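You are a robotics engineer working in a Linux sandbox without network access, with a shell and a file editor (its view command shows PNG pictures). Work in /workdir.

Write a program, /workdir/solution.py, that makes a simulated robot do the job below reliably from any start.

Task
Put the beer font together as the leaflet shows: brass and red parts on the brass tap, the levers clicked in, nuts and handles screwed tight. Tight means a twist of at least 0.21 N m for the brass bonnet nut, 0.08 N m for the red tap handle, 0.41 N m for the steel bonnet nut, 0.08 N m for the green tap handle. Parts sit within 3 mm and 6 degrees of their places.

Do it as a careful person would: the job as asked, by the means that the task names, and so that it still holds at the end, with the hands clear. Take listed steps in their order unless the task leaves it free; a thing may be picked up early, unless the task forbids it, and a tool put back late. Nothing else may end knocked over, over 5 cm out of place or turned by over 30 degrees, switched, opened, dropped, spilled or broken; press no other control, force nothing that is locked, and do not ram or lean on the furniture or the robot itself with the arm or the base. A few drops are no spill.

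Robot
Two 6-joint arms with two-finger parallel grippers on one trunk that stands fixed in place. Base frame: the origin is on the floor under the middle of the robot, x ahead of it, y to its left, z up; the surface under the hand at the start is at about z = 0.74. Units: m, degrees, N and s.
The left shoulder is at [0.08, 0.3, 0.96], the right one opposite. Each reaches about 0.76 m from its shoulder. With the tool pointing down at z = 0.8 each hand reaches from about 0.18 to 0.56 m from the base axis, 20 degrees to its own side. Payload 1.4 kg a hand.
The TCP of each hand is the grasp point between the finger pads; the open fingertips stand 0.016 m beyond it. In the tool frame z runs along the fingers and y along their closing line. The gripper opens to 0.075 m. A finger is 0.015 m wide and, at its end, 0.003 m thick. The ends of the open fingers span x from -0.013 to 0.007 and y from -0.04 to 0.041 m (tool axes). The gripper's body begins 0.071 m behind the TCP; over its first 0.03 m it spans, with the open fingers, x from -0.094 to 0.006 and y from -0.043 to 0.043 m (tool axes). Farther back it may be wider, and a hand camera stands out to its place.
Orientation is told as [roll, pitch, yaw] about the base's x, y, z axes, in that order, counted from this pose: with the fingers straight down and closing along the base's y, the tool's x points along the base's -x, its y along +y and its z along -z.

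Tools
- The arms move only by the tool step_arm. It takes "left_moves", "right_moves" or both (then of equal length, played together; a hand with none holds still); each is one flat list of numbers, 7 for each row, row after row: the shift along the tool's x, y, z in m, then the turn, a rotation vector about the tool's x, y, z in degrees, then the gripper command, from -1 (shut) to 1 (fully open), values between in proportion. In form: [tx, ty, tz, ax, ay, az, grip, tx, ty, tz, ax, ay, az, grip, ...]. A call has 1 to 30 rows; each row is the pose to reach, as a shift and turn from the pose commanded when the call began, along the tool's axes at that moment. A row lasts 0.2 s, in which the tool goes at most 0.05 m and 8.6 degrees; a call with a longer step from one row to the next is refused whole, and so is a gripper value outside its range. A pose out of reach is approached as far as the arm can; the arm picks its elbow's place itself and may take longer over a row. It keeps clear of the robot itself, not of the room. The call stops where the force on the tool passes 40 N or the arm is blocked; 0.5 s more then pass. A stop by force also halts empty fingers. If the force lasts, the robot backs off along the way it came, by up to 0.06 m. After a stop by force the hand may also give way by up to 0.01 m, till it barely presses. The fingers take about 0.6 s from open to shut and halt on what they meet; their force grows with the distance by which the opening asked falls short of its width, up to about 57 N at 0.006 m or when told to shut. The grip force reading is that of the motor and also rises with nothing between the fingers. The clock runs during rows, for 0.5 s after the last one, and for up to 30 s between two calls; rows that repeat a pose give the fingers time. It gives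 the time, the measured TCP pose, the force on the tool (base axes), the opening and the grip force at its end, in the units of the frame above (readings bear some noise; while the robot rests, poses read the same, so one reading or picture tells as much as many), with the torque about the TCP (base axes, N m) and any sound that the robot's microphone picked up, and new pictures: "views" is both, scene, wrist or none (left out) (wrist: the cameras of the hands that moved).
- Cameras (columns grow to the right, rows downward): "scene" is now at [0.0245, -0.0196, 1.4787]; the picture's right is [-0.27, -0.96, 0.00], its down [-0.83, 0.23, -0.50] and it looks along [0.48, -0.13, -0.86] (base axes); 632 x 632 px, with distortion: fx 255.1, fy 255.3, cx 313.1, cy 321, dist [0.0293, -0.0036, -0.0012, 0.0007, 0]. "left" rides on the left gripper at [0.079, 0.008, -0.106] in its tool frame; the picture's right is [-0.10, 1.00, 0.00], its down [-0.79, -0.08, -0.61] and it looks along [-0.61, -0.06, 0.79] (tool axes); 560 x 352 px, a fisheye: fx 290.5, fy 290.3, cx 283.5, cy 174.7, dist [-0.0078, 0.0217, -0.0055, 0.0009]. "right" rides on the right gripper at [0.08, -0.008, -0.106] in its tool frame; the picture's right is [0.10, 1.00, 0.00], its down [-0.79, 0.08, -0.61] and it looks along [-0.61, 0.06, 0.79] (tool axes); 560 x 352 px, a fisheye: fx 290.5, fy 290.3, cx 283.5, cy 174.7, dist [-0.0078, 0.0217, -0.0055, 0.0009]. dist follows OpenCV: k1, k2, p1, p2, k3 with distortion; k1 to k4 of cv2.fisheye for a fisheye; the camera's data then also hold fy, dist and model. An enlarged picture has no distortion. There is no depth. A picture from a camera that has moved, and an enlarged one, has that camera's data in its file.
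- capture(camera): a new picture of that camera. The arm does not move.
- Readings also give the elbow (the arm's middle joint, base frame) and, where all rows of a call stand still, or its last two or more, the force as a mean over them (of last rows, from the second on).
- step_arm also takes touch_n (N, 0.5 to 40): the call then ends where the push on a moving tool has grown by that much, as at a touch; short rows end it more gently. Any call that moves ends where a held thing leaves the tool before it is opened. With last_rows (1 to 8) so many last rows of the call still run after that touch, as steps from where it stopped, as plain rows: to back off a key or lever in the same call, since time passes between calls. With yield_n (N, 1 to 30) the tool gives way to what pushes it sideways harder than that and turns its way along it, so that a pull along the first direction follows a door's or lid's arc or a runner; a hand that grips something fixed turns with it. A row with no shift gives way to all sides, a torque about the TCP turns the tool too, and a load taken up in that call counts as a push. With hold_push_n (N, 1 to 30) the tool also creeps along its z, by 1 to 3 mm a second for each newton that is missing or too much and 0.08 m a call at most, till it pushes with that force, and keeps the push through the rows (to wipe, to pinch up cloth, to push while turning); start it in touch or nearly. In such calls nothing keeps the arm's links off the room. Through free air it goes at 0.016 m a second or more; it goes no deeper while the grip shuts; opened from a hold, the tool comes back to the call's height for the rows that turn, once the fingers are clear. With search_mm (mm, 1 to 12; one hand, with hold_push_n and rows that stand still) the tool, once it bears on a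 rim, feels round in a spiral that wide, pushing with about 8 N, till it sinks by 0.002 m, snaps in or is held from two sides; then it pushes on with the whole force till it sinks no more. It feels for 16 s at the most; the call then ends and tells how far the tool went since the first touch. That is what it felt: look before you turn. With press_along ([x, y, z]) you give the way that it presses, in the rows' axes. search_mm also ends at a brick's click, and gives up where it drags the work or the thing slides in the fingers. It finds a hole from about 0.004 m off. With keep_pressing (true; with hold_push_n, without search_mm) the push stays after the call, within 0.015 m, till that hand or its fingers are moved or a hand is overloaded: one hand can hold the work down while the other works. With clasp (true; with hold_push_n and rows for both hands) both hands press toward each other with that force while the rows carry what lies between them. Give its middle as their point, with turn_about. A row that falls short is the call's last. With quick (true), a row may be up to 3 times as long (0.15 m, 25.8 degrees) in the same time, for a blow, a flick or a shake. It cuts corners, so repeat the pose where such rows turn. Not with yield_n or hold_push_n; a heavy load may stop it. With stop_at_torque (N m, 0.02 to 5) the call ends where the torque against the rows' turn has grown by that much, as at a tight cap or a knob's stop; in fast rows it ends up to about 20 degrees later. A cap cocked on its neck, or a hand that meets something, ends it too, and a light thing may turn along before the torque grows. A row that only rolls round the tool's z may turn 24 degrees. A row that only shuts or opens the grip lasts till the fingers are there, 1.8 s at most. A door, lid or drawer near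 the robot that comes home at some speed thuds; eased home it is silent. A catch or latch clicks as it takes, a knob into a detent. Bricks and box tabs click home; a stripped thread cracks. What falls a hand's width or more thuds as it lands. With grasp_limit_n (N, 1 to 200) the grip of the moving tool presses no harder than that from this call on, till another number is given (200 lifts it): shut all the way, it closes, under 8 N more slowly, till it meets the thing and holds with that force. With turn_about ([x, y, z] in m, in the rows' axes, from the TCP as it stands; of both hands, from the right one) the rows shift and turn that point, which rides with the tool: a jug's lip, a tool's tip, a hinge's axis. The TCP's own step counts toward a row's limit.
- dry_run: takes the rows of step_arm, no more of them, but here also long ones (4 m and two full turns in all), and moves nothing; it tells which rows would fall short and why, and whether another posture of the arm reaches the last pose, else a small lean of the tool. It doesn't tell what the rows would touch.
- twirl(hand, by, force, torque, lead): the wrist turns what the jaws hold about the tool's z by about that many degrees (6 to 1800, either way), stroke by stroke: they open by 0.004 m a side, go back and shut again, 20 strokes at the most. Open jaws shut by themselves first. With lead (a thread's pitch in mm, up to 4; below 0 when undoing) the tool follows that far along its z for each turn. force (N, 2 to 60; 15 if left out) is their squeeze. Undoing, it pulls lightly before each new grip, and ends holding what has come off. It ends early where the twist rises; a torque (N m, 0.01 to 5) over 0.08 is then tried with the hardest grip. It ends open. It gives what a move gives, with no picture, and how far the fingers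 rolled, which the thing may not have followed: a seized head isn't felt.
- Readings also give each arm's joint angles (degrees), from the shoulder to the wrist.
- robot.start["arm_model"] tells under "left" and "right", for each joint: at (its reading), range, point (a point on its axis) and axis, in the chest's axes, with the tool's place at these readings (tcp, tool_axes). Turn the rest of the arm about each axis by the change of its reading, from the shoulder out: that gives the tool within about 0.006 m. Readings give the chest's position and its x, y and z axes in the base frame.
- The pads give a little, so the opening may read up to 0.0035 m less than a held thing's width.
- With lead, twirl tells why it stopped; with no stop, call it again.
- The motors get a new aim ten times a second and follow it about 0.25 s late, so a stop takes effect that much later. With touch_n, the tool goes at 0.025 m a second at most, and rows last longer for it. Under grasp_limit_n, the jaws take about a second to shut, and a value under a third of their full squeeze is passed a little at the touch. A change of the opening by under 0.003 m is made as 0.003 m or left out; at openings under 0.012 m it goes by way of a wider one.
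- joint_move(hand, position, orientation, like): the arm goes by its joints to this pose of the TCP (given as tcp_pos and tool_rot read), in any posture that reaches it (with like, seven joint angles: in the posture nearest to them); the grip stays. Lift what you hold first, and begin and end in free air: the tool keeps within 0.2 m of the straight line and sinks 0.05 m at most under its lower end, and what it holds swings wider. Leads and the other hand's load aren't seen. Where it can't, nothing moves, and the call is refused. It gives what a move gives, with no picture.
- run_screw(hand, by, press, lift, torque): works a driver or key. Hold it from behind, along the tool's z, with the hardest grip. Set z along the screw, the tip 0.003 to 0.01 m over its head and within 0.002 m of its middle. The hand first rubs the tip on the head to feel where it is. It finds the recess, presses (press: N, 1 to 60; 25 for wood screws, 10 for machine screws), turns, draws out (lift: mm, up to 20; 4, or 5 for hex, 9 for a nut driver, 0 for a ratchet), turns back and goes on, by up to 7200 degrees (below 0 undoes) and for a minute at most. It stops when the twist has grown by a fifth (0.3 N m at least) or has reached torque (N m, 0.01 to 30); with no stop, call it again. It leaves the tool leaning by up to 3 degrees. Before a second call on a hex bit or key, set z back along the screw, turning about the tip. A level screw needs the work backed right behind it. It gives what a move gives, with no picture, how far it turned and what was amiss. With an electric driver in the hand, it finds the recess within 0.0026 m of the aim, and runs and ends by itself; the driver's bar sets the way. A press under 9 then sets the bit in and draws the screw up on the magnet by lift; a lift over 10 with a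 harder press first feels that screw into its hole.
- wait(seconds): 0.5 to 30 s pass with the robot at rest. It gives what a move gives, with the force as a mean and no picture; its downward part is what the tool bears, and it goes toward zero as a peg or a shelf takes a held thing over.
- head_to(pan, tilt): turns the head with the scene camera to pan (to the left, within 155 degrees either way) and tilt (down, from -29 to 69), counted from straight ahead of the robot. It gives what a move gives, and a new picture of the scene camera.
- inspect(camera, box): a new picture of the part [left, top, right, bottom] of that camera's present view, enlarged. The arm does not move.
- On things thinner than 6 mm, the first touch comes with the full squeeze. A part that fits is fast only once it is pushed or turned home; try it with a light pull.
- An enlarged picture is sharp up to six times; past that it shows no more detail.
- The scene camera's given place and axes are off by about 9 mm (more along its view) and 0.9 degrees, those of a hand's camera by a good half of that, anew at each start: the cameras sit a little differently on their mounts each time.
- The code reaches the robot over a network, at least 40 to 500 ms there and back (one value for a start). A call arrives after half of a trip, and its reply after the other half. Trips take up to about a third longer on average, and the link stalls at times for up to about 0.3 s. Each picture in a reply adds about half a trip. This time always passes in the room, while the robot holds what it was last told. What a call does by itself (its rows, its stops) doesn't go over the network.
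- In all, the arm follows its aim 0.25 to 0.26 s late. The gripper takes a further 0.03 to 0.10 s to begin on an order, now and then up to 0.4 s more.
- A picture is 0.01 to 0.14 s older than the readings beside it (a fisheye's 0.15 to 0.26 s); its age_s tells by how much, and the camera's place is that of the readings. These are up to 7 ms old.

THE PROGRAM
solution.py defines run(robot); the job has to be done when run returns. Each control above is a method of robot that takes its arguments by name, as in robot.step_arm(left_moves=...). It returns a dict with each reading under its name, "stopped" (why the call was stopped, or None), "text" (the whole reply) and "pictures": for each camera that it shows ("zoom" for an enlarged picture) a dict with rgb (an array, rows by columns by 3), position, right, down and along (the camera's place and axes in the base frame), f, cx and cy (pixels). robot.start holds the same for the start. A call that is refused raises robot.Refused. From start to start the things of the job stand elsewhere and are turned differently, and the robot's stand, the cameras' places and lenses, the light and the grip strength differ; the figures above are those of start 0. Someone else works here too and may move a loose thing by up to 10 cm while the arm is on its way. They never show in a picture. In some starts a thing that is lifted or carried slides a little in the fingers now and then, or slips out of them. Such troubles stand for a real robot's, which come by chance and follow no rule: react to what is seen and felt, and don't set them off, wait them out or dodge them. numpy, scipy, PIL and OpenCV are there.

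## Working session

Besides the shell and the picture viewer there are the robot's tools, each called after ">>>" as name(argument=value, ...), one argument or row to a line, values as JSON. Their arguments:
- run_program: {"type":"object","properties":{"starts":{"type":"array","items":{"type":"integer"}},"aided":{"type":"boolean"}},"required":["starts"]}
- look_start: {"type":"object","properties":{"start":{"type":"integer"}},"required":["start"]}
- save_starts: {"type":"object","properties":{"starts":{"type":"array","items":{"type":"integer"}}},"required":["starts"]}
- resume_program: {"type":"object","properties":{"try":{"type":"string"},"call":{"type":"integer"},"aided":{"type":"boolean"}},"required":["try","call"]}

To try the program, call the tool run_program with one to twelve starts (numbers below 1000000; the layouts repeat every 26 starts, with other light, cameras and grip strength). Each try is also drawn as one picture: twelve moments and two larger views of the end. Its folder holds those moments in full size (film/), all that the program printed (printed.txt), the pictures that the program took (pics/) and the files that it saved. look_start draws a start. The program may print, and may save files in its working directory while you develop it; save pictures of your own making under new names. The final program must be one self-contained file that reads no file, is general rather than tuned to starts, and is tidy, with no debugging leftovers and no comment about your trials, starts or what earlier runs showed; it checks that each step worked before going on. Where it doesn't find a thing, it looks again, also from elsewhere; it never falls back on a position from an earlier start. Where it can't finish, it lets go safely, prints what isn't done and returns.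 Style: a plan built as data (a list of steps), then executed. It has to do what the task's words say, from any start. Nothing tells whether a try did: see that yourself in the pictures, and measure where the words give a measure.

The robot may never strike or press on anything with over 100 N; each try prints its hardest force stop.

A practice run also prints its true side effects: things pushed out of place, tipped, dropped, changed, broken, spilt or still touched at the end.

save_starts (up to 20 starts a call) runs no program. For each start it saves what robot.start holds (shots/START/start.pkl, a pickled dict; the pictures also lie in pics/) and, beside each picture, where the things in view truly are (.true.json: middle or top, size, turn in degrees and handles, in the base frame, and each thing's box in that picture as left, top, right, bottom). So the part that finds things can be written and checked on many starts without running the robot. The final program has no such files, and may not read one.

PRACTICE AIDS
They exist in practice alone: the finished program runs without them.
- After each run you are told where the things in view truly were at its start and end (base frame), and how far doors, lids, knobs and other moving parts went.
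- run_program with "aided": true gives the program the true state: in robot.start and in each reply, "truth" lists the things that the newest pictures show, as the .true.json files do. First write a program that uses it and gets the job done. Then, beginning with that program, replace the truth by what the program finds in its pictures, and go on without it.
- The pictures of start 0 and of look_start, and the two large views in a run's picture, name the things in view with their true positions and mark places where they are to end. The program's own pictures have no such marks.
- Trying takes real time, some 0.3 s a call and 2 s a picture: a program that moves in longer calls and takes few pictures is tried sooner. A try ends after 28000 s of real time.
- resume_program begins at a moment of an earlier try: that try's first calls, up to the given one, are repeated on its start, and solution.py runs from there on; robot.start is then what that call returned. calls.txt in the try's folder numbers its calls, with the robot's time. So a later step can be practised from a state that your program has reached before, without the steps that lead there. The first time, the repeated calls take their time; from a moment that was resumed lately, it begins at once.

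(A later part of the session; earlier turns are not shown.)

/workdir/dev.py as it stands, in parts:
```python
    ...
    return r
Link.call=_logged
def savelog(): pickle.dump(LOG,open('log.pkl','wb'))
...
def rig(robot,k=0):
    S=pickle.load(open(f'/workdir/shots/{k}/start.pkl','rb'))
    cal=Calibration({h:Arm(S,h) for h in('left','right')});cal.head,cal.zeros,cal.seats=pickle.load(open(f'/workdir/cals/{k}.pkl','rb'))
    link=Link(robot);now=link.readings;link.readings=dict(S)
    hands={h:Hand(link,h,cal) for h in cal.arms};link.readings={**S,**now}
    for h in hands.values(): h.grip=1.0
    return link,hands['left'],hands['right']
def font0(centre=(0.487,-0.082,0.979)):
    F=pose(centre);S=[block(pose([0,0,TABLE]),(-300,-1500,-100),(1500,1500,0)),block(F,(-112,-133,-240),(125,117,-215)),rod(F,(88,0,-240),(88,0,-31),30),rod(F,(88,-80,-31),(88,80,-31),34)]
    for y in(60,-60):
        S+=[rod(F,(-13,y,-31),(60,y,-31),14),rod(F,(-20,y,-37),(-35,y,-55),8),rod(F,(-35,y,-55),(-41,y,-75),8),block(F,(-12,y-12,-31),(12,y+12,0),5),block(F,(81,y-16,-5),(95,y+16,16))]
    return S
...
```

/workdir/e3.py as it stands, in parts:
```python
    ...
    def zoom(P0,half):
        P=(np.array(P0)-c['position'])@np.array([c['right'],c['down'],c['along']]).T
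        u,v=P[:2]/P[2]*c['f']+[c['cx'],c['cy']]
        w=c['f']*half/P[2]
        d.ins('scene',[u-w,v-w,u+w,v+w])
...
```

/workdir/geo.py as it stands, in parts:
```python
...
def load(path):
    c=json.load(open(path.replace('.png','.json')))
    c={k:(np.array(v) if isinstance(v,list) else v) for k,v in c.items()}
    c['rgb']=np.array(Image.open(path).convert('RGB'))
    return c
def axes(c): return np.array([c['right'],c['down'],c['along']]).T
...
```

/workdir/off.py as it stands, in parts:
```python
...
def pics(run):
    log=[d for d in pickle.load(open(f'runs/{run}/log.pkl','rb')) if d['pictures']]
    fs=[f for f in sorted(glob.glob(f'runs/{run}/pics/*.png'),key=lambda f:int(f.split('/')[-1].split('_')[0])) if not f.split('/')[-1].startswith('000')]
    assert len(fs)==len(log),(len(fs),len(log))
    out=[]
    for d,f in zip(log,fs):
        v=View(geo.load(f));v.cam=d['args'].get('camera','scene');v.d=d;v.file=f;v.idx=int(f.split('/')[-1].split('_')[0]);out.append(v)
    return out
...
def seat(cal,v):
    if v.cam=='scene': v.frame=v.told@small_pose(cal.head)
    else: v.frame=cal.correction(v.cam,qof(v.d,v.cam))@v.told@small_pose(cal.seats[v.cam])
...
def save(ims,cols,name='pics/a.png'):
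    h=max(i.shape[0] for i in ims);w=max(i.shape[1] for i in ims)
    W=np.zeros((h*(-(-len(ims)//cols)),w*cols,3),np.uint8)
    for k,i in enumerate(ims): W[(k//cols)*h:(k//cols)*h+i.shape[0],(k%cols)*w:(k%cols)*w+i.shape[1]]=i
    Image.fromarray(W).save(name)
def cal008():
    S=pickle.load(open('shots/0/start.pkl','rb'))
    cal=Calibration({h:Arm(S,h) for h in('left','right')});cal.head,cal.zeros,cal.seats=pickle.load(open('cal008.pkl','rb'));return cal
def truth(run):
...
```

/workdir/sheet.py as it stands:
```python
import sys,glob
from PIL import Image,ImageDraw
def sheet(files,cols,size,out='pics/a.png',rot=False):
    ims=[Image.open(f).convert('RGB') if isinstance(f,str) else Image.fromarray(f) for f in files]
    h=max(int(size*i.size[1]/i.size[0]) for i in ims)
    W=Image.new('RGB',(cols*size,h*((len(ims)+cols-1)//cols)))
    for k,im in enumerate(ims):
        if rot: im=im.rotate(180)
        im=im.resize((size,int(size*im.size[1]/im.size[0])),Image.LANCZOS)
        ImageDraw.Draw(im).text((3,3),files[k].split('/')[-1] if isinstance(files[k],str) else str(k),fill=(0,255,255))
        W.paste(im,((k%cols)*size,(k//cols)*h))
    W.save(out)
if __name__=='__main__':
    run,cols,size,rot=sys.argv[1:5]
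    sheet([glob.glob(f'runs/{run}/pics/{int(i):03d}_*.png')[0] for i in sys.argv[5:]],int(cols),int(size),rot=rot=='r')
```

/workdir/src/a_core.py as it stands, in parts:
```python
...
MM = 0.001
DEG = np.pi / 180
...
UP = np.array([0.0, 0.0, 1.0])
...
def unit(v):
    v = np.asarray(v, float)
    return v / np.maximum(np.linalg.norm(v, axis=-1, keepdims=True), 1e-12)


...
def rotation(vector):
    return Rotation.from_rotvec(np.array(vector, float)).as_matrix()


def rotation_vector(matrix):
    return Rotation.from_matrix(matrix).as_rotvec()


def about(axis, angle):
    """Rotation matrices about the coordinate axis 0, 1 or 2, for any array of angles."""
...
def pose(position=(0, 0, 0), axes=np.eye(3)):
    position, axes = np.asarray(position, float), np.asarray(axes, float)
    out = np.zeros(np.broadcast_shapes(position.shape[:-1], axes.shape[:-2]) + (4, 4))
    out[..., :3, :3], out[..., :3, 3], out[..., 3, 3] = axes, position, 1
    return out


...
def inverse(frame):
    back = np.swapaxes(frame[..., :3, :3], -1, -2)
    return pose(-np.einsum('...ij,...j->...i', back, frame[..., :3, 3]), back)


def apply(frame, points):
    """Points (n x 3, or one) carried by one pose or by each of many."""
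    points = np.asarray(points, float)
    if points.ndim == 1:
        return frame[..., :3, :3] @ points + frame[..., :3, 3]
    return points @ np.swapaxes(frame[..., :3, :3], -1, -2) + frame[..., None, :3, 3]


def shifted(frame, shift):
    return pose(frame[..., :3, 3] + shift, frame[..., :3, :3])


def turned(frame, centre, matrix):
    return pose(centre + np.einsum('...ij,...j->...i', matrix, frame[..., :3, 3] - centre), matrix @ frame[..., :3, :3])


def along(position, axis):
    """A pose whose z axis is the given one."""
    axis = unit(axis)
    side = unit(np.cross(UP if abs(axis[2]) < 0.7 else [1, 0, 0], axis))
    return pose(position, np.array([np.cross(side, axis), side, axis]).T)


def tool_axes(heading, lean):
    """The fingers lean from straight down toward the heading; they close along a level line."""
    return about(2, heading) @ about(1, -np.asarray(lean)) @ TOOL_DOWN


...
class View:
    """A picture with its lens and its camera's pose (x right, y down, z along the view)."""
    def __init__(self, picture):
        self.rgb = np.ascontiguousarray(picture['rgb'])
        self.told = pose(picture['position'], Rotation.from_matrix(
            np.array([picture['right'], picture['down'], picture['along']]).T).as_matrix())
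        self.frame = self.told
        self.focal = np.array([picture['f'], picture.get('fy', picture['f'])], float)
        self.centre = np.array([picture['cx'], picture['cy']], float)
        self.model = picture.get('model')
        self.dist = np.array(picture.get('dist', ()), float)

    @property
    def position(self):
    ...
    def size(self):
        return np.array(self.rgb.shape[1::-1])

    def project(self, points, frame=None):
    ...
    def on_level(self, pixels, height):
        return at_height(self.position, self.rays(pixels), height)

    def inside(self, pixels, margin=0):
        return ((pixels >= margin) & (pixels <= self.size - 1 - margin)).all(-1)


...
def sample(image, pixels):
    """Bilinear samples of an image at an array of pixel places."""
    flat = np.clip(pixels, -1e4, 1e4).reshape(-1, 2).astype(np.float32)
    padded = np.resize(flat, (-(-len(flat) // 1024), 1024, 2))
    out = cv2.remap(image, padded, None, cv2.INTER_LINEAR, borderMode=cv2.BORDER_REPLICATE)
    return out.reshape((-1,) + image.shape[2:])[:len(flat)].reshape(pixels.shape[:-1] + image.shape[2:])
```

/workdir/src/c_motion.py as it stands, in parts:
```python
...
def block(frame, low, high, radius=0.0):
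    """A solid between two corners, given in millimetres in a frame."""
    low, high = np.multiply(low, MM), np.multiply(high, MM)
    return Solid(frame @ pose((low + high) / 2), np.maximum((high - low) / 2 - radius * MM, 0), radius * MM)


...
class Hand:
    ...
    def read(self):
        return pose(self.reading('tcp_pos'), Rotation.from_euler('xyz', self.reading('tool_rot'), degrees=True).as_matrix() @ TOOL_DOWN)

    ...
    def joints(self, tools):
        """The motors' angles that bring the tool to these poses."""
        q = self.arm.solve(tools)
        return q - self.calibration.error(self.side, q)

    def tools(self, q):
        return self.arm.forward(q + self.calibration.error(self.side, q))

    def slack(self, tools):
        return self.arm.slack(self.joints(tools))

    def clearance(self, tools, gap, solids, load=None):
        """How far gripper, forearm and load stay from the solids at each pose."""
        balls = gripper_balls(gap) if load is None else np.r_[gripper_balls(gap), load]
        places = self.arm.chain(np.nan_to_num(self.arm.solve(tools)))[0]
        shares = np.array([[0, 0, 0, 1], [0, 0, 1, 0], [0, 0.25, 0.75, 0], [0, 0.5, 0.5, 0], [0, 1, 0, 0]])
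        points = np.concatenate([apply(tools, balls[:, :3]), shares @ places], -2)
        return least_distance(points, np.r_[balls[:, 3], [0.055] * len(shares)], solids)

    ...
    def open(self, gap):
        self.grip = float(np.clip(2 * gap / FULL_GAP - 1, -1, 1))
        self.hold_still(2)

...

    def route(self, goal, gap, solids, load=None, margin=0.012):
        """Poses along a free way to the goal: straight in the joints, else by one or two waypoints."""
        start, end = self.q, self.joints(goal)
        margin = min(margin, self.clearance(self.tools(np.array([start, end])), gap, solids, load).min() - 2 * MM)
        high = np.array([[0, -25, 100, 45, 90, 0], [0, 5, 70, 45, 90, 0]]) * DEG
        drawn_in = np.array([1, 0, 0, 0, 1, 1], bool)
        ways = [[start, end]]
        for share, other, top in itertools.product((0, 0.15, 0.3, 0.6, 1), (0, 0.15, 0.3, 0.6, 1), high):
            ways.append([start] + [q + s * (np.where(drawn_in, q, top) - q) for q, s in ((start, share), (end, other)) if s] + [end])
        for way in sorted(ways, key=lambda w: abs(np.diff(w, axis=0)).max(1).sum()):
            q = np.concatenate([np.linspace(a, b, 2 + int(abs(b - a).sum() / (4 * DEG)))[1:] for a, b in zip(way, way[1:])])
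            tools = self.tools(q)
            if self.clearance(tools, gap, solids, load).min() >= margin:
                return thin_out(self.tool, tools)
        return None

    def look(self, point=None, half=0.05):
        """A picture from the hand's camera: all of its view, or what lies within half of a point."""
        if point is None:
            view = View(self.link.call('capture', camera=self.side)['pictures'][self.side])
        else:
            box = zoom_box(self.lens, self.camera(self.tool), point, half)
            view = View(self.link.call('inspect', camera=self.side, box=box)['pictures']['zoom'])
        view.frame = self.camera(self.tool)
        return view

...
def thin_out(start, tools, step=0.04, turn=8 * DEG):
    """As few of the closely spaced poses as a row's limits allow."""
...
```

```bash
cd /workdir && cat >> off.py <<'E'
class FakeRobot:
    def __init__(s,k=0): s.start=pickle.load(open(f'shots/{k}/start.pkl','rb'))
exec(open('/workdir/dev.py').read().replace('Link.call=_logged',''))
np.set_printoptions(precision=2,suppress=True,linewidth=200)
E
cat > t9.py <<'E'
from off import *
link,L,R=rig(FakeRobot())
T=truth('009_start0')
S=font0()+[block(np.eye(4),(-200,-400,0),(130,400,930))]
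S+=[block(pose(T[n]['centre']),(-30,-80,-60),(30,80,45)) for n in('red beer badge','green beer badge')]
for h,c,hd,ln,back,half in ((R,(0.509,-0.449,0.79),-5,45,0.05,0.06),(R,(0.355,-0.199,0.752),30,0,0.04,0.06),(R,(0.355,-0.199,0.752),90,0,0.04,0.06)):
        c=np.array(c);A=tool_axes(hd*DEG,ln*DEG)
        for up in (0,0.01,0.02,0.03,0.045,0.06,0.09):
            G=pose(c-A@[-0.01,0,back]+UP*up,A)
            if h.slack(G)>0.03 and h.clearance(G[None],0.075,S)[0]>0.008: break
        q=np.linspace(h.q,h.joints(G),10);print(q[[0,-1]]/DEG,h.clearance(h.tools(q),0.075,S)*1000);t=time.time();print(h.route(G,0.075,S) is None,time.time()-t)
E
python3 t9.py; cat runs/011_start0/printed.txt;  cat runs/011_start0/calls.txt
```

```text
[[  0.    27.1   92.8   60.4   90.3   -0.2 ]
 [-24.54  14.58 121.53   3.53  75.82 -12.74]] [58.37 54.79 41.35 31.91 23.92 17.39 14.48 14.11 15.72 20.17]
False 0.007696390151977539
[[  0.    27.1   92.8   60.4   90.3   -0.2 ]
 [ 18.7   29.51 113.02  40.63  88.61  -9.62]] [58.37 46.25 32.87 24.17  8.15  0.87  4.39  2.03 13.43 22.66]
True 0.2856004238128662
[[  0.    27.1   92.8   60.4   90.3   -0.2 ]
 [ 23.3   25.96 118.8   38.4   88.61 -65.02]] [58.37 38.   21.31  5.38 16.04 15.05  9.97  4.38 21.42 12.  ]
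True 0.412886381149292
no route
no route
no route
no route
no route
no route
1 1.8 s step_arm
2 2.9 s wait
3 3.1 s inspect
4 5.0 s step_arm
5 6.1 s wait
6 6.2 s inspect
7 9.2 s step_arm
8 10.3 s wait
9 10.4 s inspect
```

```bash
cd /workdir && cat > t9.py <<'E'
from off import *
v=View(geo.load('start0/pics/000_scene.png'))
for z in(0.88,0.895,0.91): print(z,v.on_level(np.array([(97,465),(458,355),(513,452),(70,618),(315,497)]),z)[:,:2].ravel()*1000)
link,L,R=rig(FakeRobot())
for q in([0,-25,100,45,90,0],[0,5,70,45,90,0],[0,0,90,45,90,0]): print(L.tools(np.radians(q))[:3,2:].T)
E
python3 t9.py; python3 - <<'E'
import sys;sys.path.insert(0,'/workdir')
from sheet import sheet
import glob
sheet([f for f in sorted(glob.glob('/workdir/runs/011_start0/pics/*zoom.png'))],3,560,out='/workdir/pics/a.png',rot=True)
E
```

```text
0.88 [ 152.91  395.56  167.9  -434.54  -50.79 -424.75  -61.07  403.22  -18.52  -11.28]
0.895 [ 149.69  385.16  164.31 -424.14  -48.9  -414.6   -58.93  392.63  -17.44  -11.48]
0.91 [ 146.47  374.76  160.72 -413.75  -47.02 -404.45  -56.78  382.03  -16.36  -11.69]
[[ 0.87  0.01 -0.49]
 [ 0.38  0.31  1.17]]
[[ 0.87  0.01 -0.49]
 [ 0.51  0.31  1.19]]
[[ 0.71  0.   -0.7 ]
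 [ 0.47  0.31  1.09]]
```

View /workdir/pics/a.png

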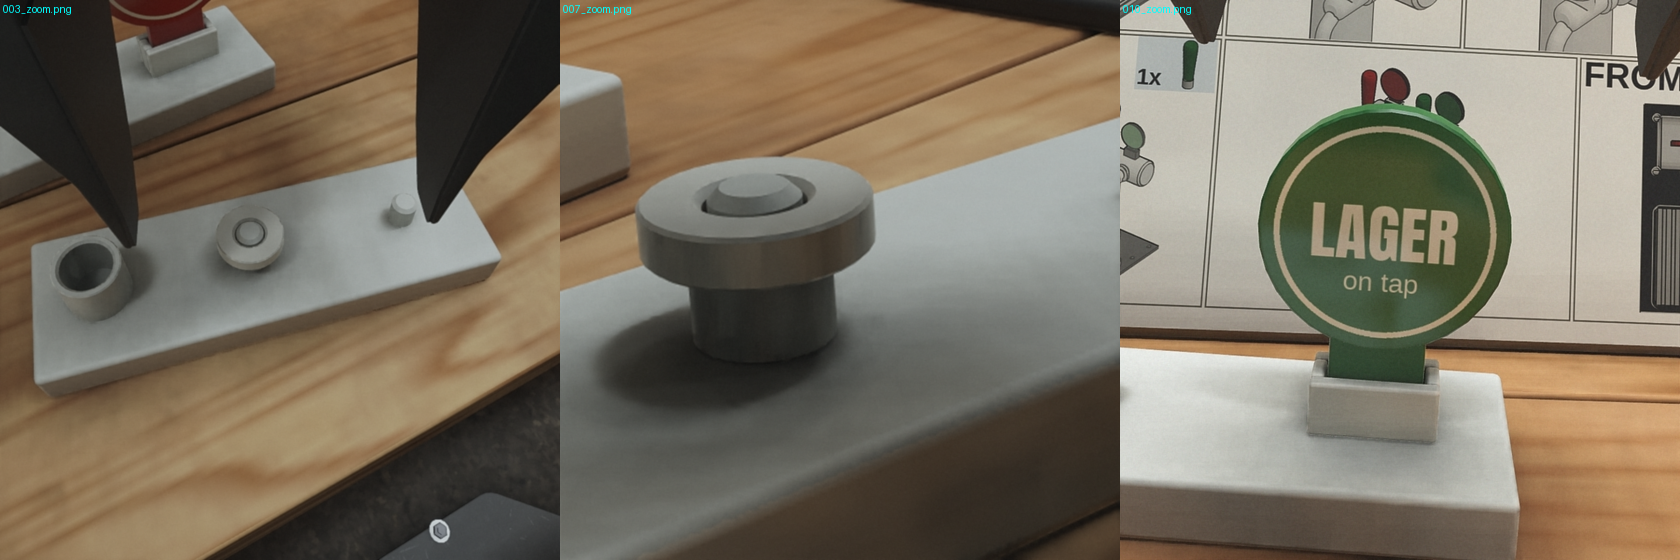

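```bash
cd /workdir && python3 - <<'E'
s=open('src/c_motion.py').read()
a=s.index("    def route(self"); b=s.index("    def look(self")
s=s[:a]+'''    def route(self, goal, gap, solids, load=None, margin=0.015):
        """Poses along a free way to the goal, found by joining random waypoints to both ends; or None."""
        ends = np.array([self.q, self.joints(goal)])
        room = self.clearance(self.tools(ends), gap, solids, load) - 2 * MM

        def between(a, b):
            return np.linspace(a, b, 2 + int(abs(b - a).sum() / (3 * DEG)))

        def free(a, b):
            q = between(a, b)
            needed = np.minimum(margin, (room + 0.02 * abs(q[:, None] - ends).sum(-1)).min(1))
            return all((self.clearance(self.tools(q[::k]), gap, solids, load) >= needed[::k]).all() for k in (6, 1))

        random, trees = np.random.default_rng(0), [[[ends[0]]], [[ends[1]]]]
        for attempt in range(400):
            spread = min(attempt, 60) * 0.5 * DEG
            via = ends[0] + random.random() * (ends[1] - ends[0]) + spread * (random.normal(size=6) - [0, 0.8, 0.4, 0, 0, 0])
            if attempt and self.arm.slack(via) < 3 * DEG:
                continue
            nearest = [min(tree, key=lambda way: abs(way[-1] - via).sum()) for tree in trees]
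            joined = [free(way[-1], via) for way in nearest]
            if all(joined):
                way = nearest[0] + [via] + nearest[1][::-1]
                return thin_out(self.tool, self.tools(np.concatenate([between(a, b) for a, b in zip(way, way[1:])])))
            for tree, way, ok in zip(trees, nearest, joined):
                if ok:
                    tree.append(way + [via])
        return None

'''+s[b:]
open('src/c_motion.py','w').write(s)
E
cat > src/d_vision.py <<'E'


# ---------------------------------------------------------------------------------------------- shapes and their edges

class Lathe:
    """A turned body about the z axis of a frame, from its cross-section: (radius, height) corners in millimetres."""
    GRID = 0.1 * MM

    def __init__(self, corners, frame=np.eye(4), smooth=()):
        self.corners, self.frame, self.smooth = np.array(corners, float) * MM, frame, smooth
        self.low = self.corners[:, 1].min() - 5 * self.GRID
        cells = np.round((self.corners - [0, self.low]) / self.GRID).astype(np.int32)
        section = cv2.fillPoly(np.zeros(cells.max(0)[::-1] + 6, np.uint8), [cells], 1)
        self.section = cv2.erode(section, np.ones((5, 5), np.uint8)) > 0

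    def contains(self, points):
        local = apply(inverse(self.frame), points)
        column, row = np.hypot(local[:, 0], local[:, 1]) / self.GRID, (local[:, 2] - self.low) / self.GRID
        return self.section[np.clip(row, 0, len(self.section) - 1).astype(int), np.minimum(column, self.section.shape[1] - 1).astype(int)]

    def edges(self, eye, spacing):
        """Points and tangents along the rims and along the outline that an eye sees."""
        x, y, z = apply(inverse(self.frame), eye)
        points, tangents = [], []
        for k, (radius, height) in enumerate(self.corners):
            if radius and k not in self.smooth:
                a = np.linspace(0, 2 * np.pi, int(2 * np.pi * radius / spacing) + 1, endpoint=False)
                points.append(np.c_[radius * np.cos(a), radius * np.sin(a), height + 0 * a])
                tangents.append(np.c_[-np.sin(a), np.cos(a), 0 * a])
        for (r0, z0), (r1, z1) in zip(self.corners, self.corners[1:]):
            cosine = (r0 + (z - z0) * (r1 - r0) / (z1 - z0)) / max(np.hypot(x, y), 1e-9) if z1 > z0 and r0 else 2
            for a in np.arctan2(y, x) + np.arccos(cosine) * np.array([1, -1]) if abs(cosine) < 1 else ():
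                ends = np.array([[r * np.cos(a), r * np.sin(a), h] for r, h in ((r0, z0), (r1, z1))])
                points.append(dots(*ends, spacing))
                tangents.append(unit(ends[1] - ends[0]) + 0 * points[-1])
        return apply(self.frame, np.concatenate(points)), np.concatenate(tangents) @ self.frame[:3, :3].T


class Brick:
    """A box between two corners in millimetres."""

    def __init__(self, low, high):
        self.low, self.high = np.multiply(low, MM), np.multiply(high, MM)

    def contains(self, points):
        return ((points > self.low + 0.2 * MM) & (points < self.high - 0.2 * MM)).all(-1)

    def edges(self, eye, spacing):
        corners = np.array(list(itertools.product(*zip(self.low, self.high))))
        pairs = [(a, b) for a, b in itertools.combinations(corners, 2) if (a != b).sum() == 1]
        points = [dots(a, b, spacing) for a, b in pairs]
        return np.concatenate(points), np.concatenate([unit(b - a) + 0 * p for (a, b), p in zip(pairs, points)])


def dots(start, end, spacing):
    count = int(round(np.linalg.norm(end - start) / spacing))
    return start + (np.arange(count)[:, None] + 0.5) / max(count, 1) * (end - start)


def hidden(points, eye, contains, reach=0.12):
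    """Which points an eye can't see because a body is in between."""
    steps = np.r_[0, np.geomspace(0.5 * MM, reach, 26)]
    probes = points[:, None] + unit(eye - points)[:, None] * steps[:, None]
    return contains(probes.reshape(-1, 3)).reshape(len(points), -1).any(1)


def visible_edges(shape, eye, spacing, cover=()):
    """The edges of a shape (a list of pieces) that neither itself nor the covering pieces hide."""
    points, tangents = map(np.concatenate, zip(*(piece.edges(eye, spacing) for piece in shape)))
    seen = ~hidden(points, eye, lambda probes: np.any([piece.contains(probes) for piece in (*shape, *cover)], 0))
    return points[seen], tangents[seen]


def edge_field(view, blur):
    """For each pixel how surely an edge passes close by, as a vector with twice the angle of its normal."""
    if not view.fields:
        light = cv2.GaussianBlur(np.log(view.rgb.astype(np.float32) + 12), (0, 0), 1.1)
        gx, gy = cv2.Sobel(light, -1, 1, 0) / 8, cv2.Sobel(light, -1, 0, 1) / 8
        tensor = np.dstack([(gx * gx - gy * gy).mean(-1), (2 * gx * gy).mean(-1)])
        power = np.linalg.norm(tensor, axis=-1) + 1e-9
        ridge = (power / cv2.dilate(power, np.ones((3, 3), np.uint8))) ** 2
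        view.fields[0] = tensor * (ridge / (power + 0.025 ** 2))[..., None]
    level = max(0.7, 2 ** (round(2 * np.log2(blur)) / 2))
    if level not in view.fields:
        spread = cv2.GaussianBlur(view.fields[0], (0, 0), level) * np.hypot(level, 0.7) * 1.4
        view.fields[level] = spread / np.maximum(np.linalg.norm(spread, axis=-1, keepdims=True), 1)
    return view.fields[level]


def agreement(view, points, tangents, frames, blur):
    """For each pose and edge point, from -1 to 1, how well the picture shows that edge; blur is in metres."""
    places = apply(frames, points)
    pixels = view.project(places)
    way = unit(view.project(places + 0.3 * MM * tangents @ np.swapaxes(frames[..., :3, :3], -1, -2)) - pixels)
    scale = view.focal[0] / np.median(np.linalg.norm(places - view.position, axis=-1))
    values = sample(edge_field(view, blur * scale), pixels)
    return view.inside(pixels, 2) * (values[..., 0] * (way[..., 1] ** 2 - way[..., 0] ** 2) - 2 * values[..., 1] * way[..., 0] * way[..., 1])


class Match:
    """Scores poses of a shape against pictures; what is visible is settled once, at a nearby pose."""

    def __init__(self, views, shape, frame, spacing, cover=()):
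        self.sights = []
        for view in views:
            points, tangents = visible_edges(shape, apply(inverse(frame), view.position), spacing, cover)
            places = apply(frame, points)
            pixels = view.project(places)
            seen = view.inside(pixels, 4) & (sample(view.blind, pixels) == 0)
            if seen.sum() >= 8:
                self.sights.append((view, points[seen], tangents[seen]))

    def score(self, frames, blur):
        return sum(agreement(*sight, frames, blur).mean(-1) for sight in self.sights) / max(len(self.sights), 1) + 0 * frames[..., 0, 0]


def moved(frame, centre, changes):
    """A pose shifted and turned about one of its points by each row of six numbers, in base axes."""
    changes = np.asarray(changes, float)
    return shifted(turned(frame, apply(frame, centre), rotation(changes[..., 3:])), changes[..., :3])


def fit(views, shape, frame, freedom, centre=(0, 0, 0), blurs=(1.5 * MM, 0.6 * MM, 0.2 * MM), spacing=1.5 * MM, cover=(), pull=0.004):
    """The pose near a guess at which a shape's edges fit the pictures best, and its score.

    Each row of freedom is one way in which the guess may be off, at its usual size.
    """
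    random, freedom = np.random.default_rng(0), np.atleast_2d(freedom)
    best, spread = np.zeros(len(freedom)), np.eye(len(freedom))
    for stage, blur in enumerate(blurs):
        match = Match(views, shape, moved(frame, centre, best @ freedom), spacing, cover)
        for turn in range(5):
            tries = random.multivariate_normal(best, spread, 90 if stage or turn else 150 * len(freedom))
            tries[0] = best
            scores = match.score(moved(frame, centre, tries @ freedom), blur)
            order = np.argsort(pull * (tries ** 2).sum(1) - scores)
            best, score = tries[order[0]], scores[order[0]]
            offsets = tries[order[:14]] - best
            spread = 0.25 * spread * (turn > 0 or stage > 0) + offsets.T @ offsets / 14 + 1e-6 * np.eye(len(best))
    return moved(frame, centre, best @ freedom), float(score)


def freedom(shift=(0, 0, 0), turn=(0, 0, 0), axes=np.eye(3)):
    """Rows for fit: shifts in millimetres along the given axes and turns in degrees about them."""
    rows = np.diag(np.r_[np.multiply(shift, MM), np.multiply(turn, DEG)]) @ np.kron(np.eye(2), axes.T)
    return rows[abs(rows).sum(1) > 0]
E
python3 - <<'E'
s=open('/workdir/src/a_core.py').read()
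s=s.replace("        self.dist = np.array(picture.get('dist', ()), float)\n","        self.dist = np.array(picture.get('dist', ()), float)\n        self.fields, self.blind = {}, np.zeros(self.rgb.shape[:2], np.float32)\n")
open('/workdir/src/a_core.py','w').write(s)
E
cat > src/e_models.py <<'E'


# ---------------------------------------------------------------------------------------------- the parts

def at_mm(x=0, y=0, z=0, axis=UP):
    return along(np.array([x, y, z]) * MM, axis) if axis is not UP else pose(np.array([x, y, z]) * MM)


FORWARD, LEFT = np.eye(3)[:2]
SHAPES = {
    'nut': [Lathe([(12.3, 0), (16, 0), (16, 17), (15, 18), (5.2, 18), (5.2, 15), (12.3, 15)])],
    'collar': [Lathe([(5.1, 0), (10.5, 0), (10.5, 7.5), (9, 10), (5.7, 10), (5.1, 9.4)], smooth=[2])],
    'ring': [Lathe([(5.1, 0), (11, 0), (11, 4.6), (10.6, 5), (5.8, 5), (5.1, 4.3)], smooth=[3])],
    'lever': [Lathe([(0, 0), (4.8, 0), (7.5, 3.5), (7.5, 13.5), (3.8, 16), (3.8, 42), (4.2, 42.1), (4.2, 54), (0, 54)], smooth=[2, 3, 4, 5])],
    'handle': [Lathe([(4.2, 0), (8.5, 0), (8.5, 16), (14, 82), (13.5, 89), (11, 93.5), (7, 95), (0, 95), (0, 14), (4.2, 14)], smooth=[3, 4, 5, 9])],
    'badge': [Lathe([(0, -3), (26.5, -3), (31, -3), (31, 3), (0, 3)], at_mm(z=52, axis=FORWARD)), Brick((-2, -12, 0), (2, 12, 24))],
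}
E
cat >> off.py <<'E'
def draw(v,shape,frame,spacing=1*MM,half=None,size=420,cover=(),centre=None,rot=None):
    p,t=visible_edges(shape,apply(inverse(frame),v.position),spacing,cover);px=v.project(apply(frame,p))
    c=(px.min(0)+px.max(0))/2;r=np.ptp(px,axis=0).max()/2*1.2 if half is None else half
    k=size/(2*r);M=np.array([[k,0,size/2-k*c[0]],[0,k,size/2-k*c[1]]])
    if getattr(v,'cam','scene')!='scene': M=np.array([[-k,0,size/2+k*c[0]],[0,-k,size/2+k*c[1]]])
    im=cv2.warpAffine(v.rgb,M,(size,size),flags=cv2.INTER_CUBIC);im=(255*(im/255.)**0.75).astype(np.uint8)
    for u in px@M[:,:2].T+M[:,2]: cv2.circle(im,tuple(int(x) for x in np.round(u*16)),10,(0,255,255),-1,cv2.LINE_AA,4)
    return im
def label(im,t): cv2.putText(im,t,(3,12),0,0.42,(255,255,255),1,cv2.LINE_AA);return im
E
cat > t6.py <<'E'
from off import *
V={v.idx:v for v in pics('009_start0')};W={v.idx:v for v in pics('011_start0')};cal=cal008()
for v in [*V.values(),*W.values()]: seat(cal,v)
ims=[]
def lying(c,yaw,tilt,h):
    a=np.array([np.cos(yaw*DEG)*np.sin(tilt*DEG),np.sin(yaw*DEG)*np.sin(tilt*DEG),np.cos(tilt*DEG)]);return along(np.array(c)-a*h*MM,a)
for v,k,P,c,F in ((V[4],'nut',pose([0.346,0.304,0.74]),9,freedom((3,3,3))),(V[9],'collar',pose([0.322,0.026,0.74]),5,freedom((4,4,4))),(V[32],'collar',pose([0.286,-0.469,0.74]),5,freedom((3,3,3))),
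        (W[7],'ring',pose([0.332,0.187,0.765]),2,freedom((4,4,4))),(V[18],'lever',lying([0.336,-0.474,0.746],-36,94,27),27,freedom((3,3,2),(1,1,4))),(V[25],'lever',lying([0.336,-0.474,0.746],-36,94,27),27,freedom((3,3,2),(1,1,4))),
        (V[14],'handle',lying([0.538,0.222,0.752],133,87,47.5),47,freedom((4,4,2),(1,1,8))),(W[10],'badge',pose([0.517,-0.449,0.756],about(2,-3*DEG)),52,freedom((5,4,4),(0,0,2)))):
    t=time.time();P2,s=fit([v],SHAPES[k],P,F,(0,0,c*MM),blurs=(2*MM,0.8*MM,0.3*MM,0.1*MM));print(k,apply(P2,[0,0,c*MM])*1000,P2[:3,2],s,time.time()-t)
    ims.append(label(draw(v,SHAPES[k],P2,size=470),'%.2f'%s))
save(ims,4)
E
python3 t6.py
```

```text
nut [346.76 304.68 750.69] [0. 0. 1.] 0.6729838851764 0.1942768096923828
collar [322.07  24.24 747.5 ] [0. 0. 1.] 0.6538690345559991 0.1517031192779541
collar [ 285.75 -468.99  745.94] [0. 0. 1.] 0.5401472834243218 0.15993452072143555
ring [335.62 186.64 767.5 ] [0. 0. 1.] 0.4643972656900992 0.1598069667816162
lever [ 338.73 -472.73  747.45] [ 0.8  -0.6  -0.08] 0.359217293391325 0.16038846969604492
lever [ 338.51 -474.08  748.9 ] [ 0.78 -0.61 -0.1 ] 0.3235358697836863 0.15951299667358398
handle [539.08 231.34 753.69] [-0.66  0.75 -0.  ] 0.4826863830538069 0.22260117530822754
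badge [ 523.85 -444.32  810.23] [0. 0. 1.] 0.449978383242323 0.2794332504272461
```

View /workdir/pics/a.png

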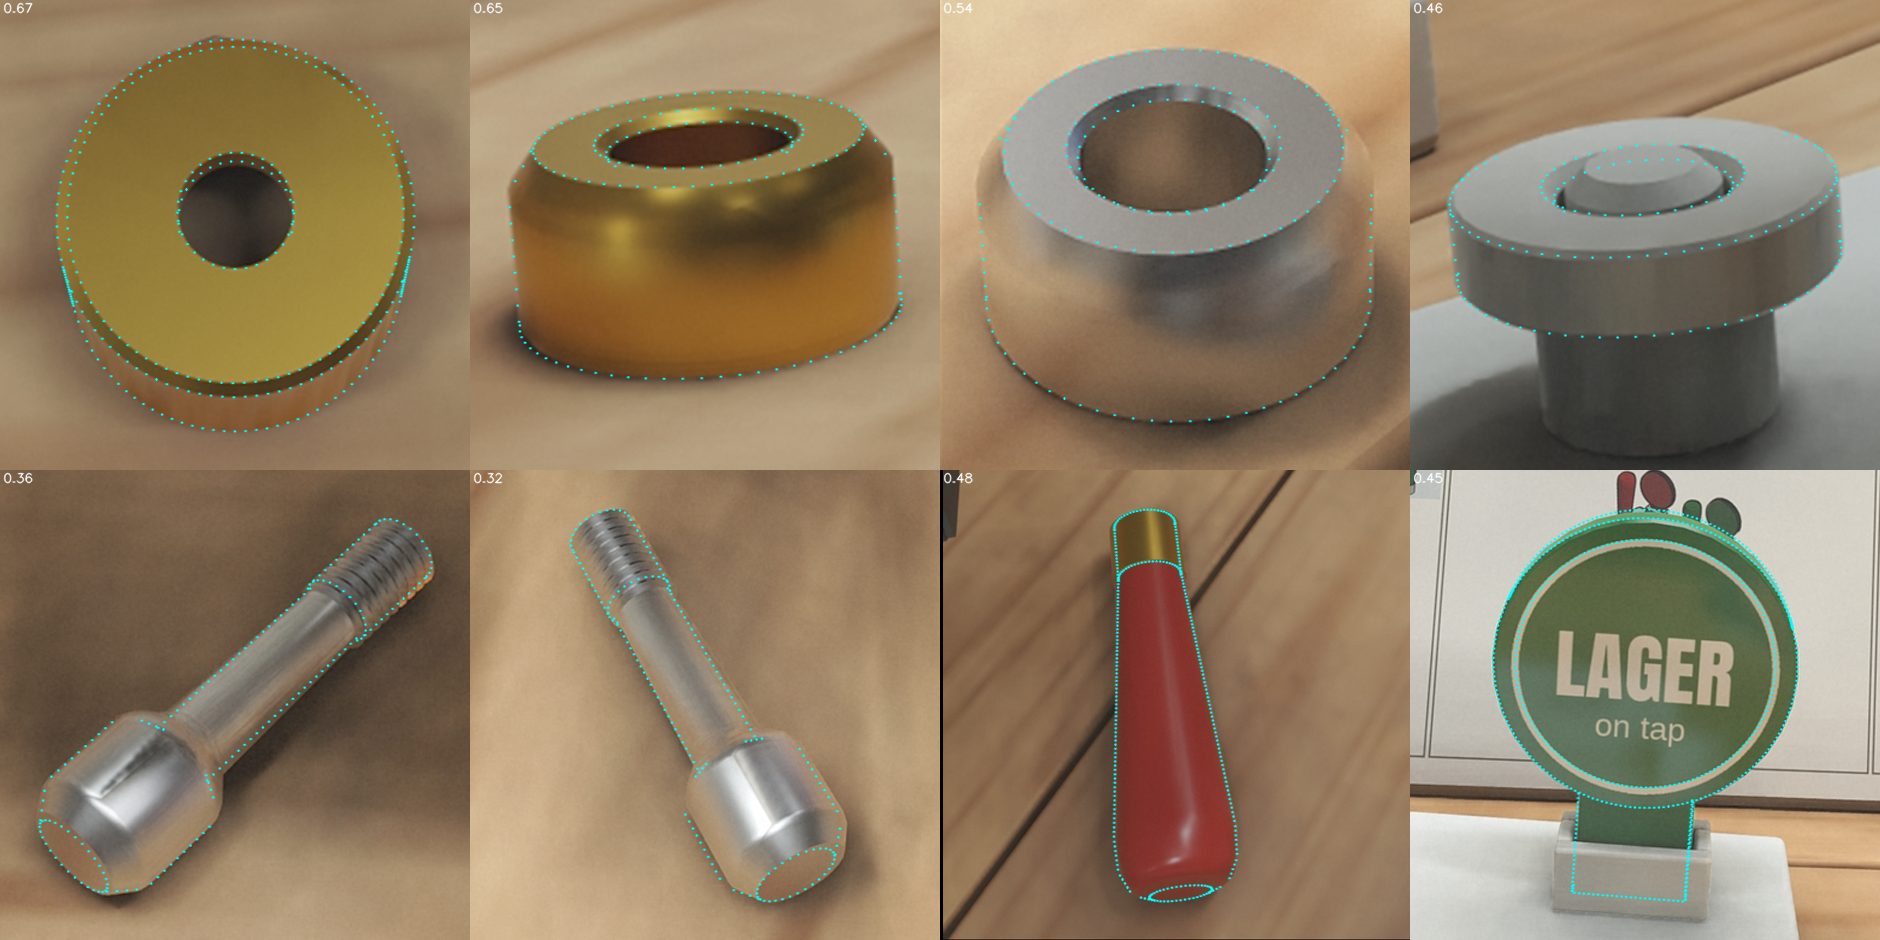

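```bash
cd /workdir && cat > t6.py <<'E'
from off import *
V={v.idx:v for v in pics('008_start0')};cal=cal008()
for v in V.values(): seat(cal,v)
def tap(y,sx=87,sz=16):
    return [Lathe([(7.8,-31),(13,-31),(13,-15),(11.8,-15),(11.8,-1),(11,0),(8.6,0),(7.8,-0.8)],at_mm(0,y,0),smooth=[0,1,3,4]),
      Lathe([(0,-26),(7,-24.5),(11,-21),(13,-16),(13,28),(16,28),(16,40),(11,40),(11,53),(19,53),(19,60),(0,60)],at_mm(0,y,-31,FORWARD),smooth=[1,2,3,4,7,8]),
      Brick((sx-6,y-15,-2),(sx+6,y+15,sz))]
def font(**k): return tap(60,**k)+tap(-60,**k)+[Lathe([(0,-105),(29,-105),(32,-102),(32,102),(29,105),(0,105)],at_mm(87,0,-31,LEFT)),Lathe([(0,-235),(28,-235),(28,-50),(0,-50)],at_mm(87,0,0),smooth=[1,2])]
ims=[]
for i in (116,121,130,135,140,149):
    v=V[i];P,s=fit([v],font(),pose([0.487,-0.082,0.979]),freedom((3,3,3),(0.5,0.5,1)),blurs=(2*MM,1*MM,0.4*MM));print(i,P[:3,3]*1000,rotation_vector(P[:3,:3])/DEG,s)
    im=v.rgb.copy();im=(255*(im/255.)**0.7).astype(np.uint8)
    p,t=visible_edges(font(),apply(inverse(P),v.position),1.5*MM)
    for u in v.project(apply(P,p)): cv2.circle(im,tuple(int(x) for x in np.round(u*16)),8,(0,255,255),-1,cv2.LINE_AA,4)
    ims.append(cv2.resize(im[::-1,::-1][200:],None,fx=1.15,fy=1.15))
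save(ims,3)
E
python3 t6.py
```

```text
116 [489.67 -80.46 981.13] [-0.69 -0.5   0.63] 0.2445273367582168
121 [487.54 -85.26 980.9 ] [-0.26  0.85 -0.53] 0.2499804487233289
130 [485.56 -79.21 984.06] [-0.86  0.22  0.77] 0.23980427564816334
135 [485.86 -87.14 979.03] [ 0.48 -0.48  1.05] 0.2359719199399761
140 [486.84 -79.12 976.9 ] [-0.23 -0.6  -0.76] 0.22352861891551037
149 [480.73 -85.17 982.18] [ 0.41 -0.5   0.52] 0.26090103869759623
```

View /workdir/pics/a.png

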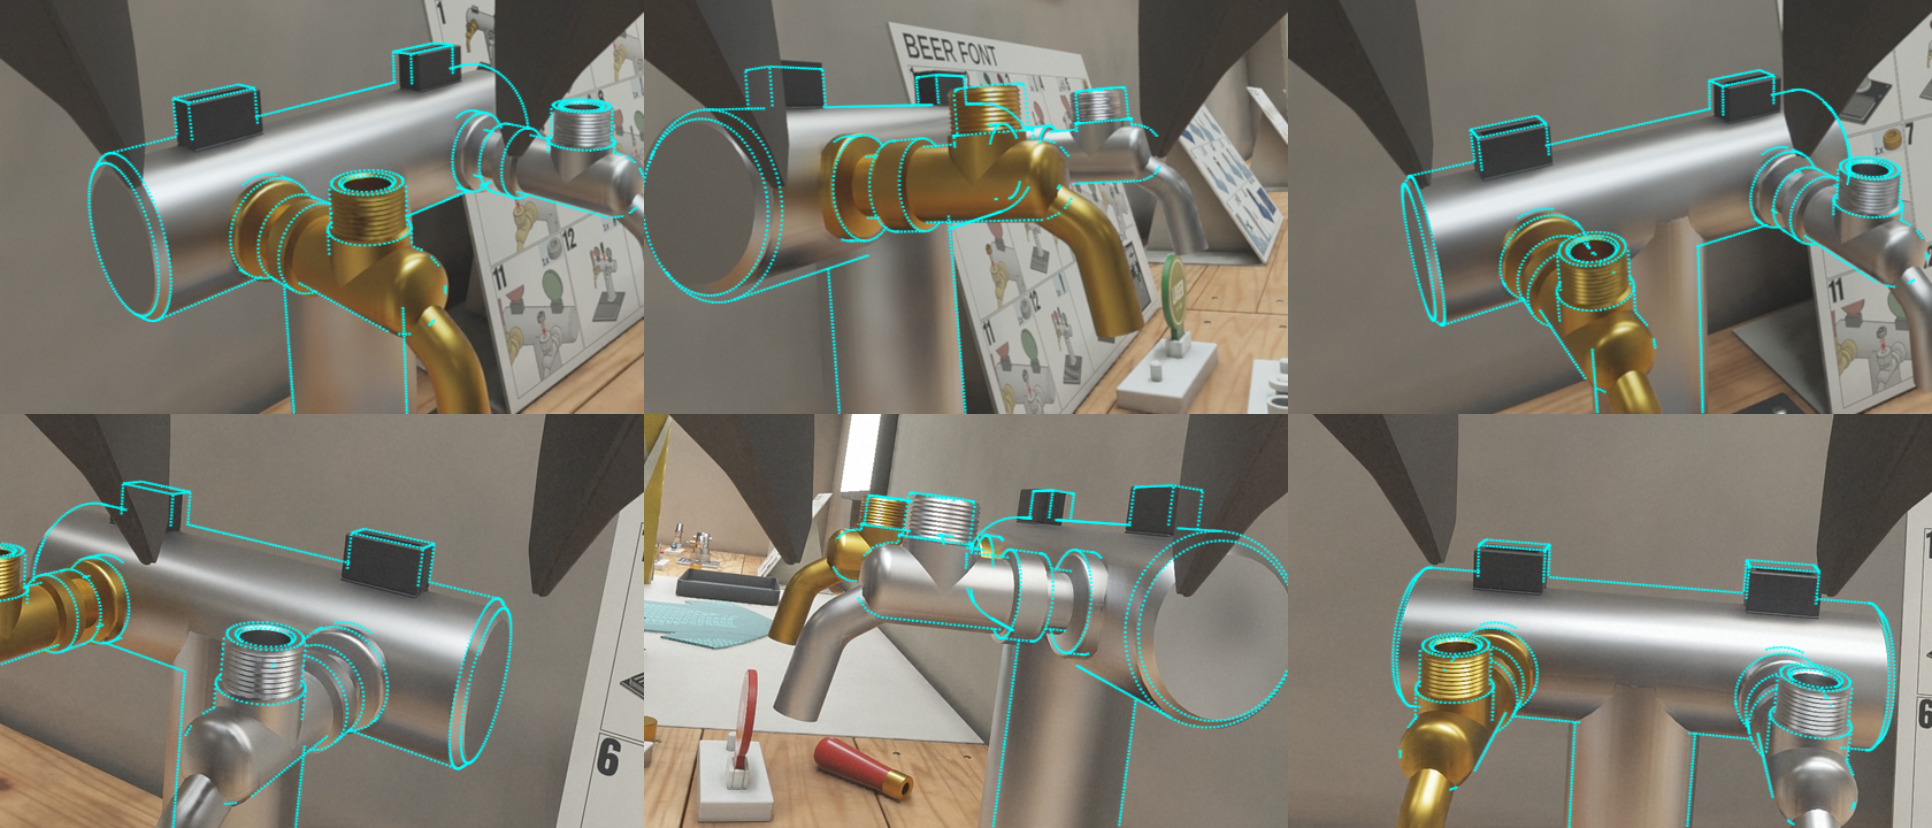

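```bash
cd /workdir && sed -i 's/steps = np.r_\[0, np.geomspace(0.5 \* MM, reach, 26)\]/steps = np.linspace(0, 1, 36) ** 1.7 * reach/; s/def hidden(points, eye, contains, reach=0.12)/def hidden(points, eye, contains, reach=0.15)/' src/d_vision.py && cat > t6.py <<'E'
from off import *
V={v.idx:v for v in pics('008_start0')};cal=cal008()
for v in V.values(): seat(cal,v)
D=dict(tr=11.8,tl=15,br=13,bore=7.8,ch=8.6,top=11,z=-31,R=13,x0=28,x1=40,r1=16,x2=53,x3=60,r2=19,sx=86,shx=6,shy=15,sz=16,bx=86,bR=32,bL=105,bc=3,cR=28,sh=11)
def tap(y,tr,tl,br,bore,ch,top,z,R,x0,x1,r1,x2,x3,r2,sx,shx,shy,sz,sh,**k):
    return [Lathe([(bore,z),(br,z),(br,-tl),(tr,-tl),(tr,-1),(top,0),(ch,0),(bore,-0.8)],at_mm(0,y,0),smooth=[0,1,3,4]),
      Lathe([(0,-26),(7,-24.5),(11,-21),(R,-16),(R,x0),(r1,x0),(r1,x1),(sh,x1),(sh,x2),(r2,x2),(r2,x3),(0,x3)],at_mm(0,y,z,FORWARD),smooth=[1,2,3,4,7,8]),
      Brick((sx-shx,y-shy,-2),(sx+shx,y+shy,sz))]
def font(**k):
    bx,bR,bL,bc,cR,z=[k[n] for n in('bx','bR','bL','bc','cR','z')]
    return tap(60,**k)+tap(-60,**k)+[Lathe([(0,-bL),(bR-bc,-bL),(bR,bc-bL),(bR,bL-bc),(bR-bc,bL),(0,bL)],at_mm(bx,0,z,LEFT)),Lathe([(0,-235),(cR,-235),(cR,-50),(0,-50)],at_mm(bx,0,0),smooth=[1,2])]
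ids=(116,121,130,135,140,149,125,144);P={i:pose([0.487,-0.082,0.979]) for i in ids}
groups={'n':[0,3],'b':[1,4],'s':[2,5],'c':[6,7]}
which=dict(tr='n',tl='n',br='n',bore='n',ch='n',top='n',z='bc',R='b',x0='b',x1='b',r1='b',x2='b',x3='b',r2='b',sh='b',sx='s',shx='s',shy='s',sz='s',bx='c',bR='c',bL='c',bc='c',cR='c')
for it,(bl,st) in enumerate(((0.8,0.8),(0.5,0.5),(0.3,0.3),(0.25,0.2))):
    F=font(**D);ss=[]
    for i in ids:
        P[i],s=fit([V[i]],F,P[i],freedom((3,3,3),(0.5,0.5,1))*(1 if it==0 else 0.3),blurs=(2*MM,1*MM,0.4*MM) if it==0 else (0.6*MM,0.25*MM),spacing=2*MM,pull=0.001);ss.append(s)
    for n in D:
        sc=[];vals=D[n]+st*np.arange(-2,3)
        for x in vals:
            G=font(**{**D,n:x});idx=sum((groups[g] for g in which[n]),[])
            sc.append(sum(Match([V[i]],[G[j] for j in idx],P[i],2*MM,[g for j,g in enumerate(G) if j not in idx]).score(P[i],bl*MM) for i in ids))
        D[n]=round(float(vals[np.argmax(sc)]),2)
    print(np.round(ss,2),D,flush=True)
for i in ids: print(i,P[i][:3,3]*1000,rotation_vector(P[i][:3,:3])/DEG)
ims=[]
for i in ids[:6]:
    v=V[i];im=v.rgb.copy();im=(255*(im/255.)**0.7).astype(np.uint8)
    p,t=visible_edges(font(**D),apply(inverse(P[i]),v.position),2*MM)
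    for u in v.project(apply(P[i],p)): cv2.circle(im,tuple(int(x) for x in np.round(u*16)),5,(0,255,255),-1,cv2.LINE_AA,4)
    ims.append(cv2.resize(im[::-1,::-1][200:],None,fx=1.15,fy=1.15))
save(ims,3)
E
time python3 t6.py
```

```text
[0.24 0.26 0.27 0.23 0.24 0.28 0.39 0.51] {'tr': 13.4, 'tl': 14.2, 'br': 11.4, 'bore': 9.4, 'ch': 8.6, 'top': 9.4, 'z': -31.0, 'R': 12.2, 'x0': 27.2, 'x1': 38.4, 'r1': 15.2, 'x2': 52.2, 'x3': 60.0, 'r2': 19.0, 'sx': 86.0, 'shx': 6.0, 'shy': 15.0, 'sz': 16.0, 'bx': 86.0, 'bR': 32.0, 'bL': 105.0, 'bc': 3.0, 'cR': 28.0, 'sh': 10.2}
[0.26 0.23 0.32 0.24 0.25 0.31 0.38 0.5 ] {'tr': 12.9, 'tl': 15.2, 'br': 11.4, 'bore': 8.9, 'ch': 8.6, 'top': 9.4, 'z': -31.0, 'R': 12.2, 'x0': 27.2, 'x1': 37.9, 'r1': 15.2, 'x2': 52.2, 'x3': 60.0, 'r2': 18.5, 'sx': 86.0, 'shx': 6.0, 'shy': 15.5, 'sz': 16.0, 'bx': 86.0, 'bR': 32.0, 'bL': 105.0, 'bc': 3.0, 'cR': 28.0, 'sh': 9.7}
[0.29 0.24 0.34 0.27 0.27 0.3  0.39 0.51] {'tr': 12.9, 'tl': 15.2, 'br': 11.4, 'bore': 8.3, 'ch': 9.2, 'top': 9.1, 'z': -31.0, 'R': 12.2, 'x0': 27.2, 'x1': 37.6, 'r1': 15.2, 'x2': 52.8, 'x3': 60.6, 'r2': 18.2, 'sx': 86.0, 'shx': 6.0, 'shy': 15.5, 'sz': 16.0, 'bx': 86.0, 'bR': 32.0, 'bL': 105.0, 'bc': 3.0, 'cR': 28.0, 'sh': 9.7}
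[0.29 0.25 0.35 0.28 0.27 0.3  0.41 0.53] {'tr': 12.9, 'tl': 15.4, 'br': 11.4, 'bore': 7.9, 'ch': 9.2, 'top': 9.1, 'z': -31.0, 'R': 12.2, 'x0': 27.2, 'x1': 37.6, 'r1': 15.2, 'x2': 52.8, 'x3': 60.6, 'r2': 18.4, 'sx': 86.0, 'shx': 6.0, 'shy': 15.5, 'sz': 16.0, 'bx': 86.0, 'bR': 32.0, 'bL': 105.0, 'bc': 3.0, 'cR': 28.0, 'sh': 9.5}
116 [485.91 -77.99 982.33] [-0.86  0.6  -0.29]
121 [488.39 -84.46 980.86] [-0.15 -0.82 -0.17]
130 [482.85 -78.25 985.56] [-0.69  1.89  0.44]
135 [480.85 -89.63 980.81] [0.54 0.66 1.88]
140 [487.62 -78.92 976.78] [-0.15 -0.8  -0.73]
149 [480.77 -85.14 981.82] [ 0.52 -1.09  0.52]
125 [485.98 -79.54 982.05] [-1.39  2.05 -0.59]
144 [479.12 -90.39 986.29] [-0.19  2.53  0.37]
real	0m39.110s
user	0m43.411s
sys	0m0.755s
```

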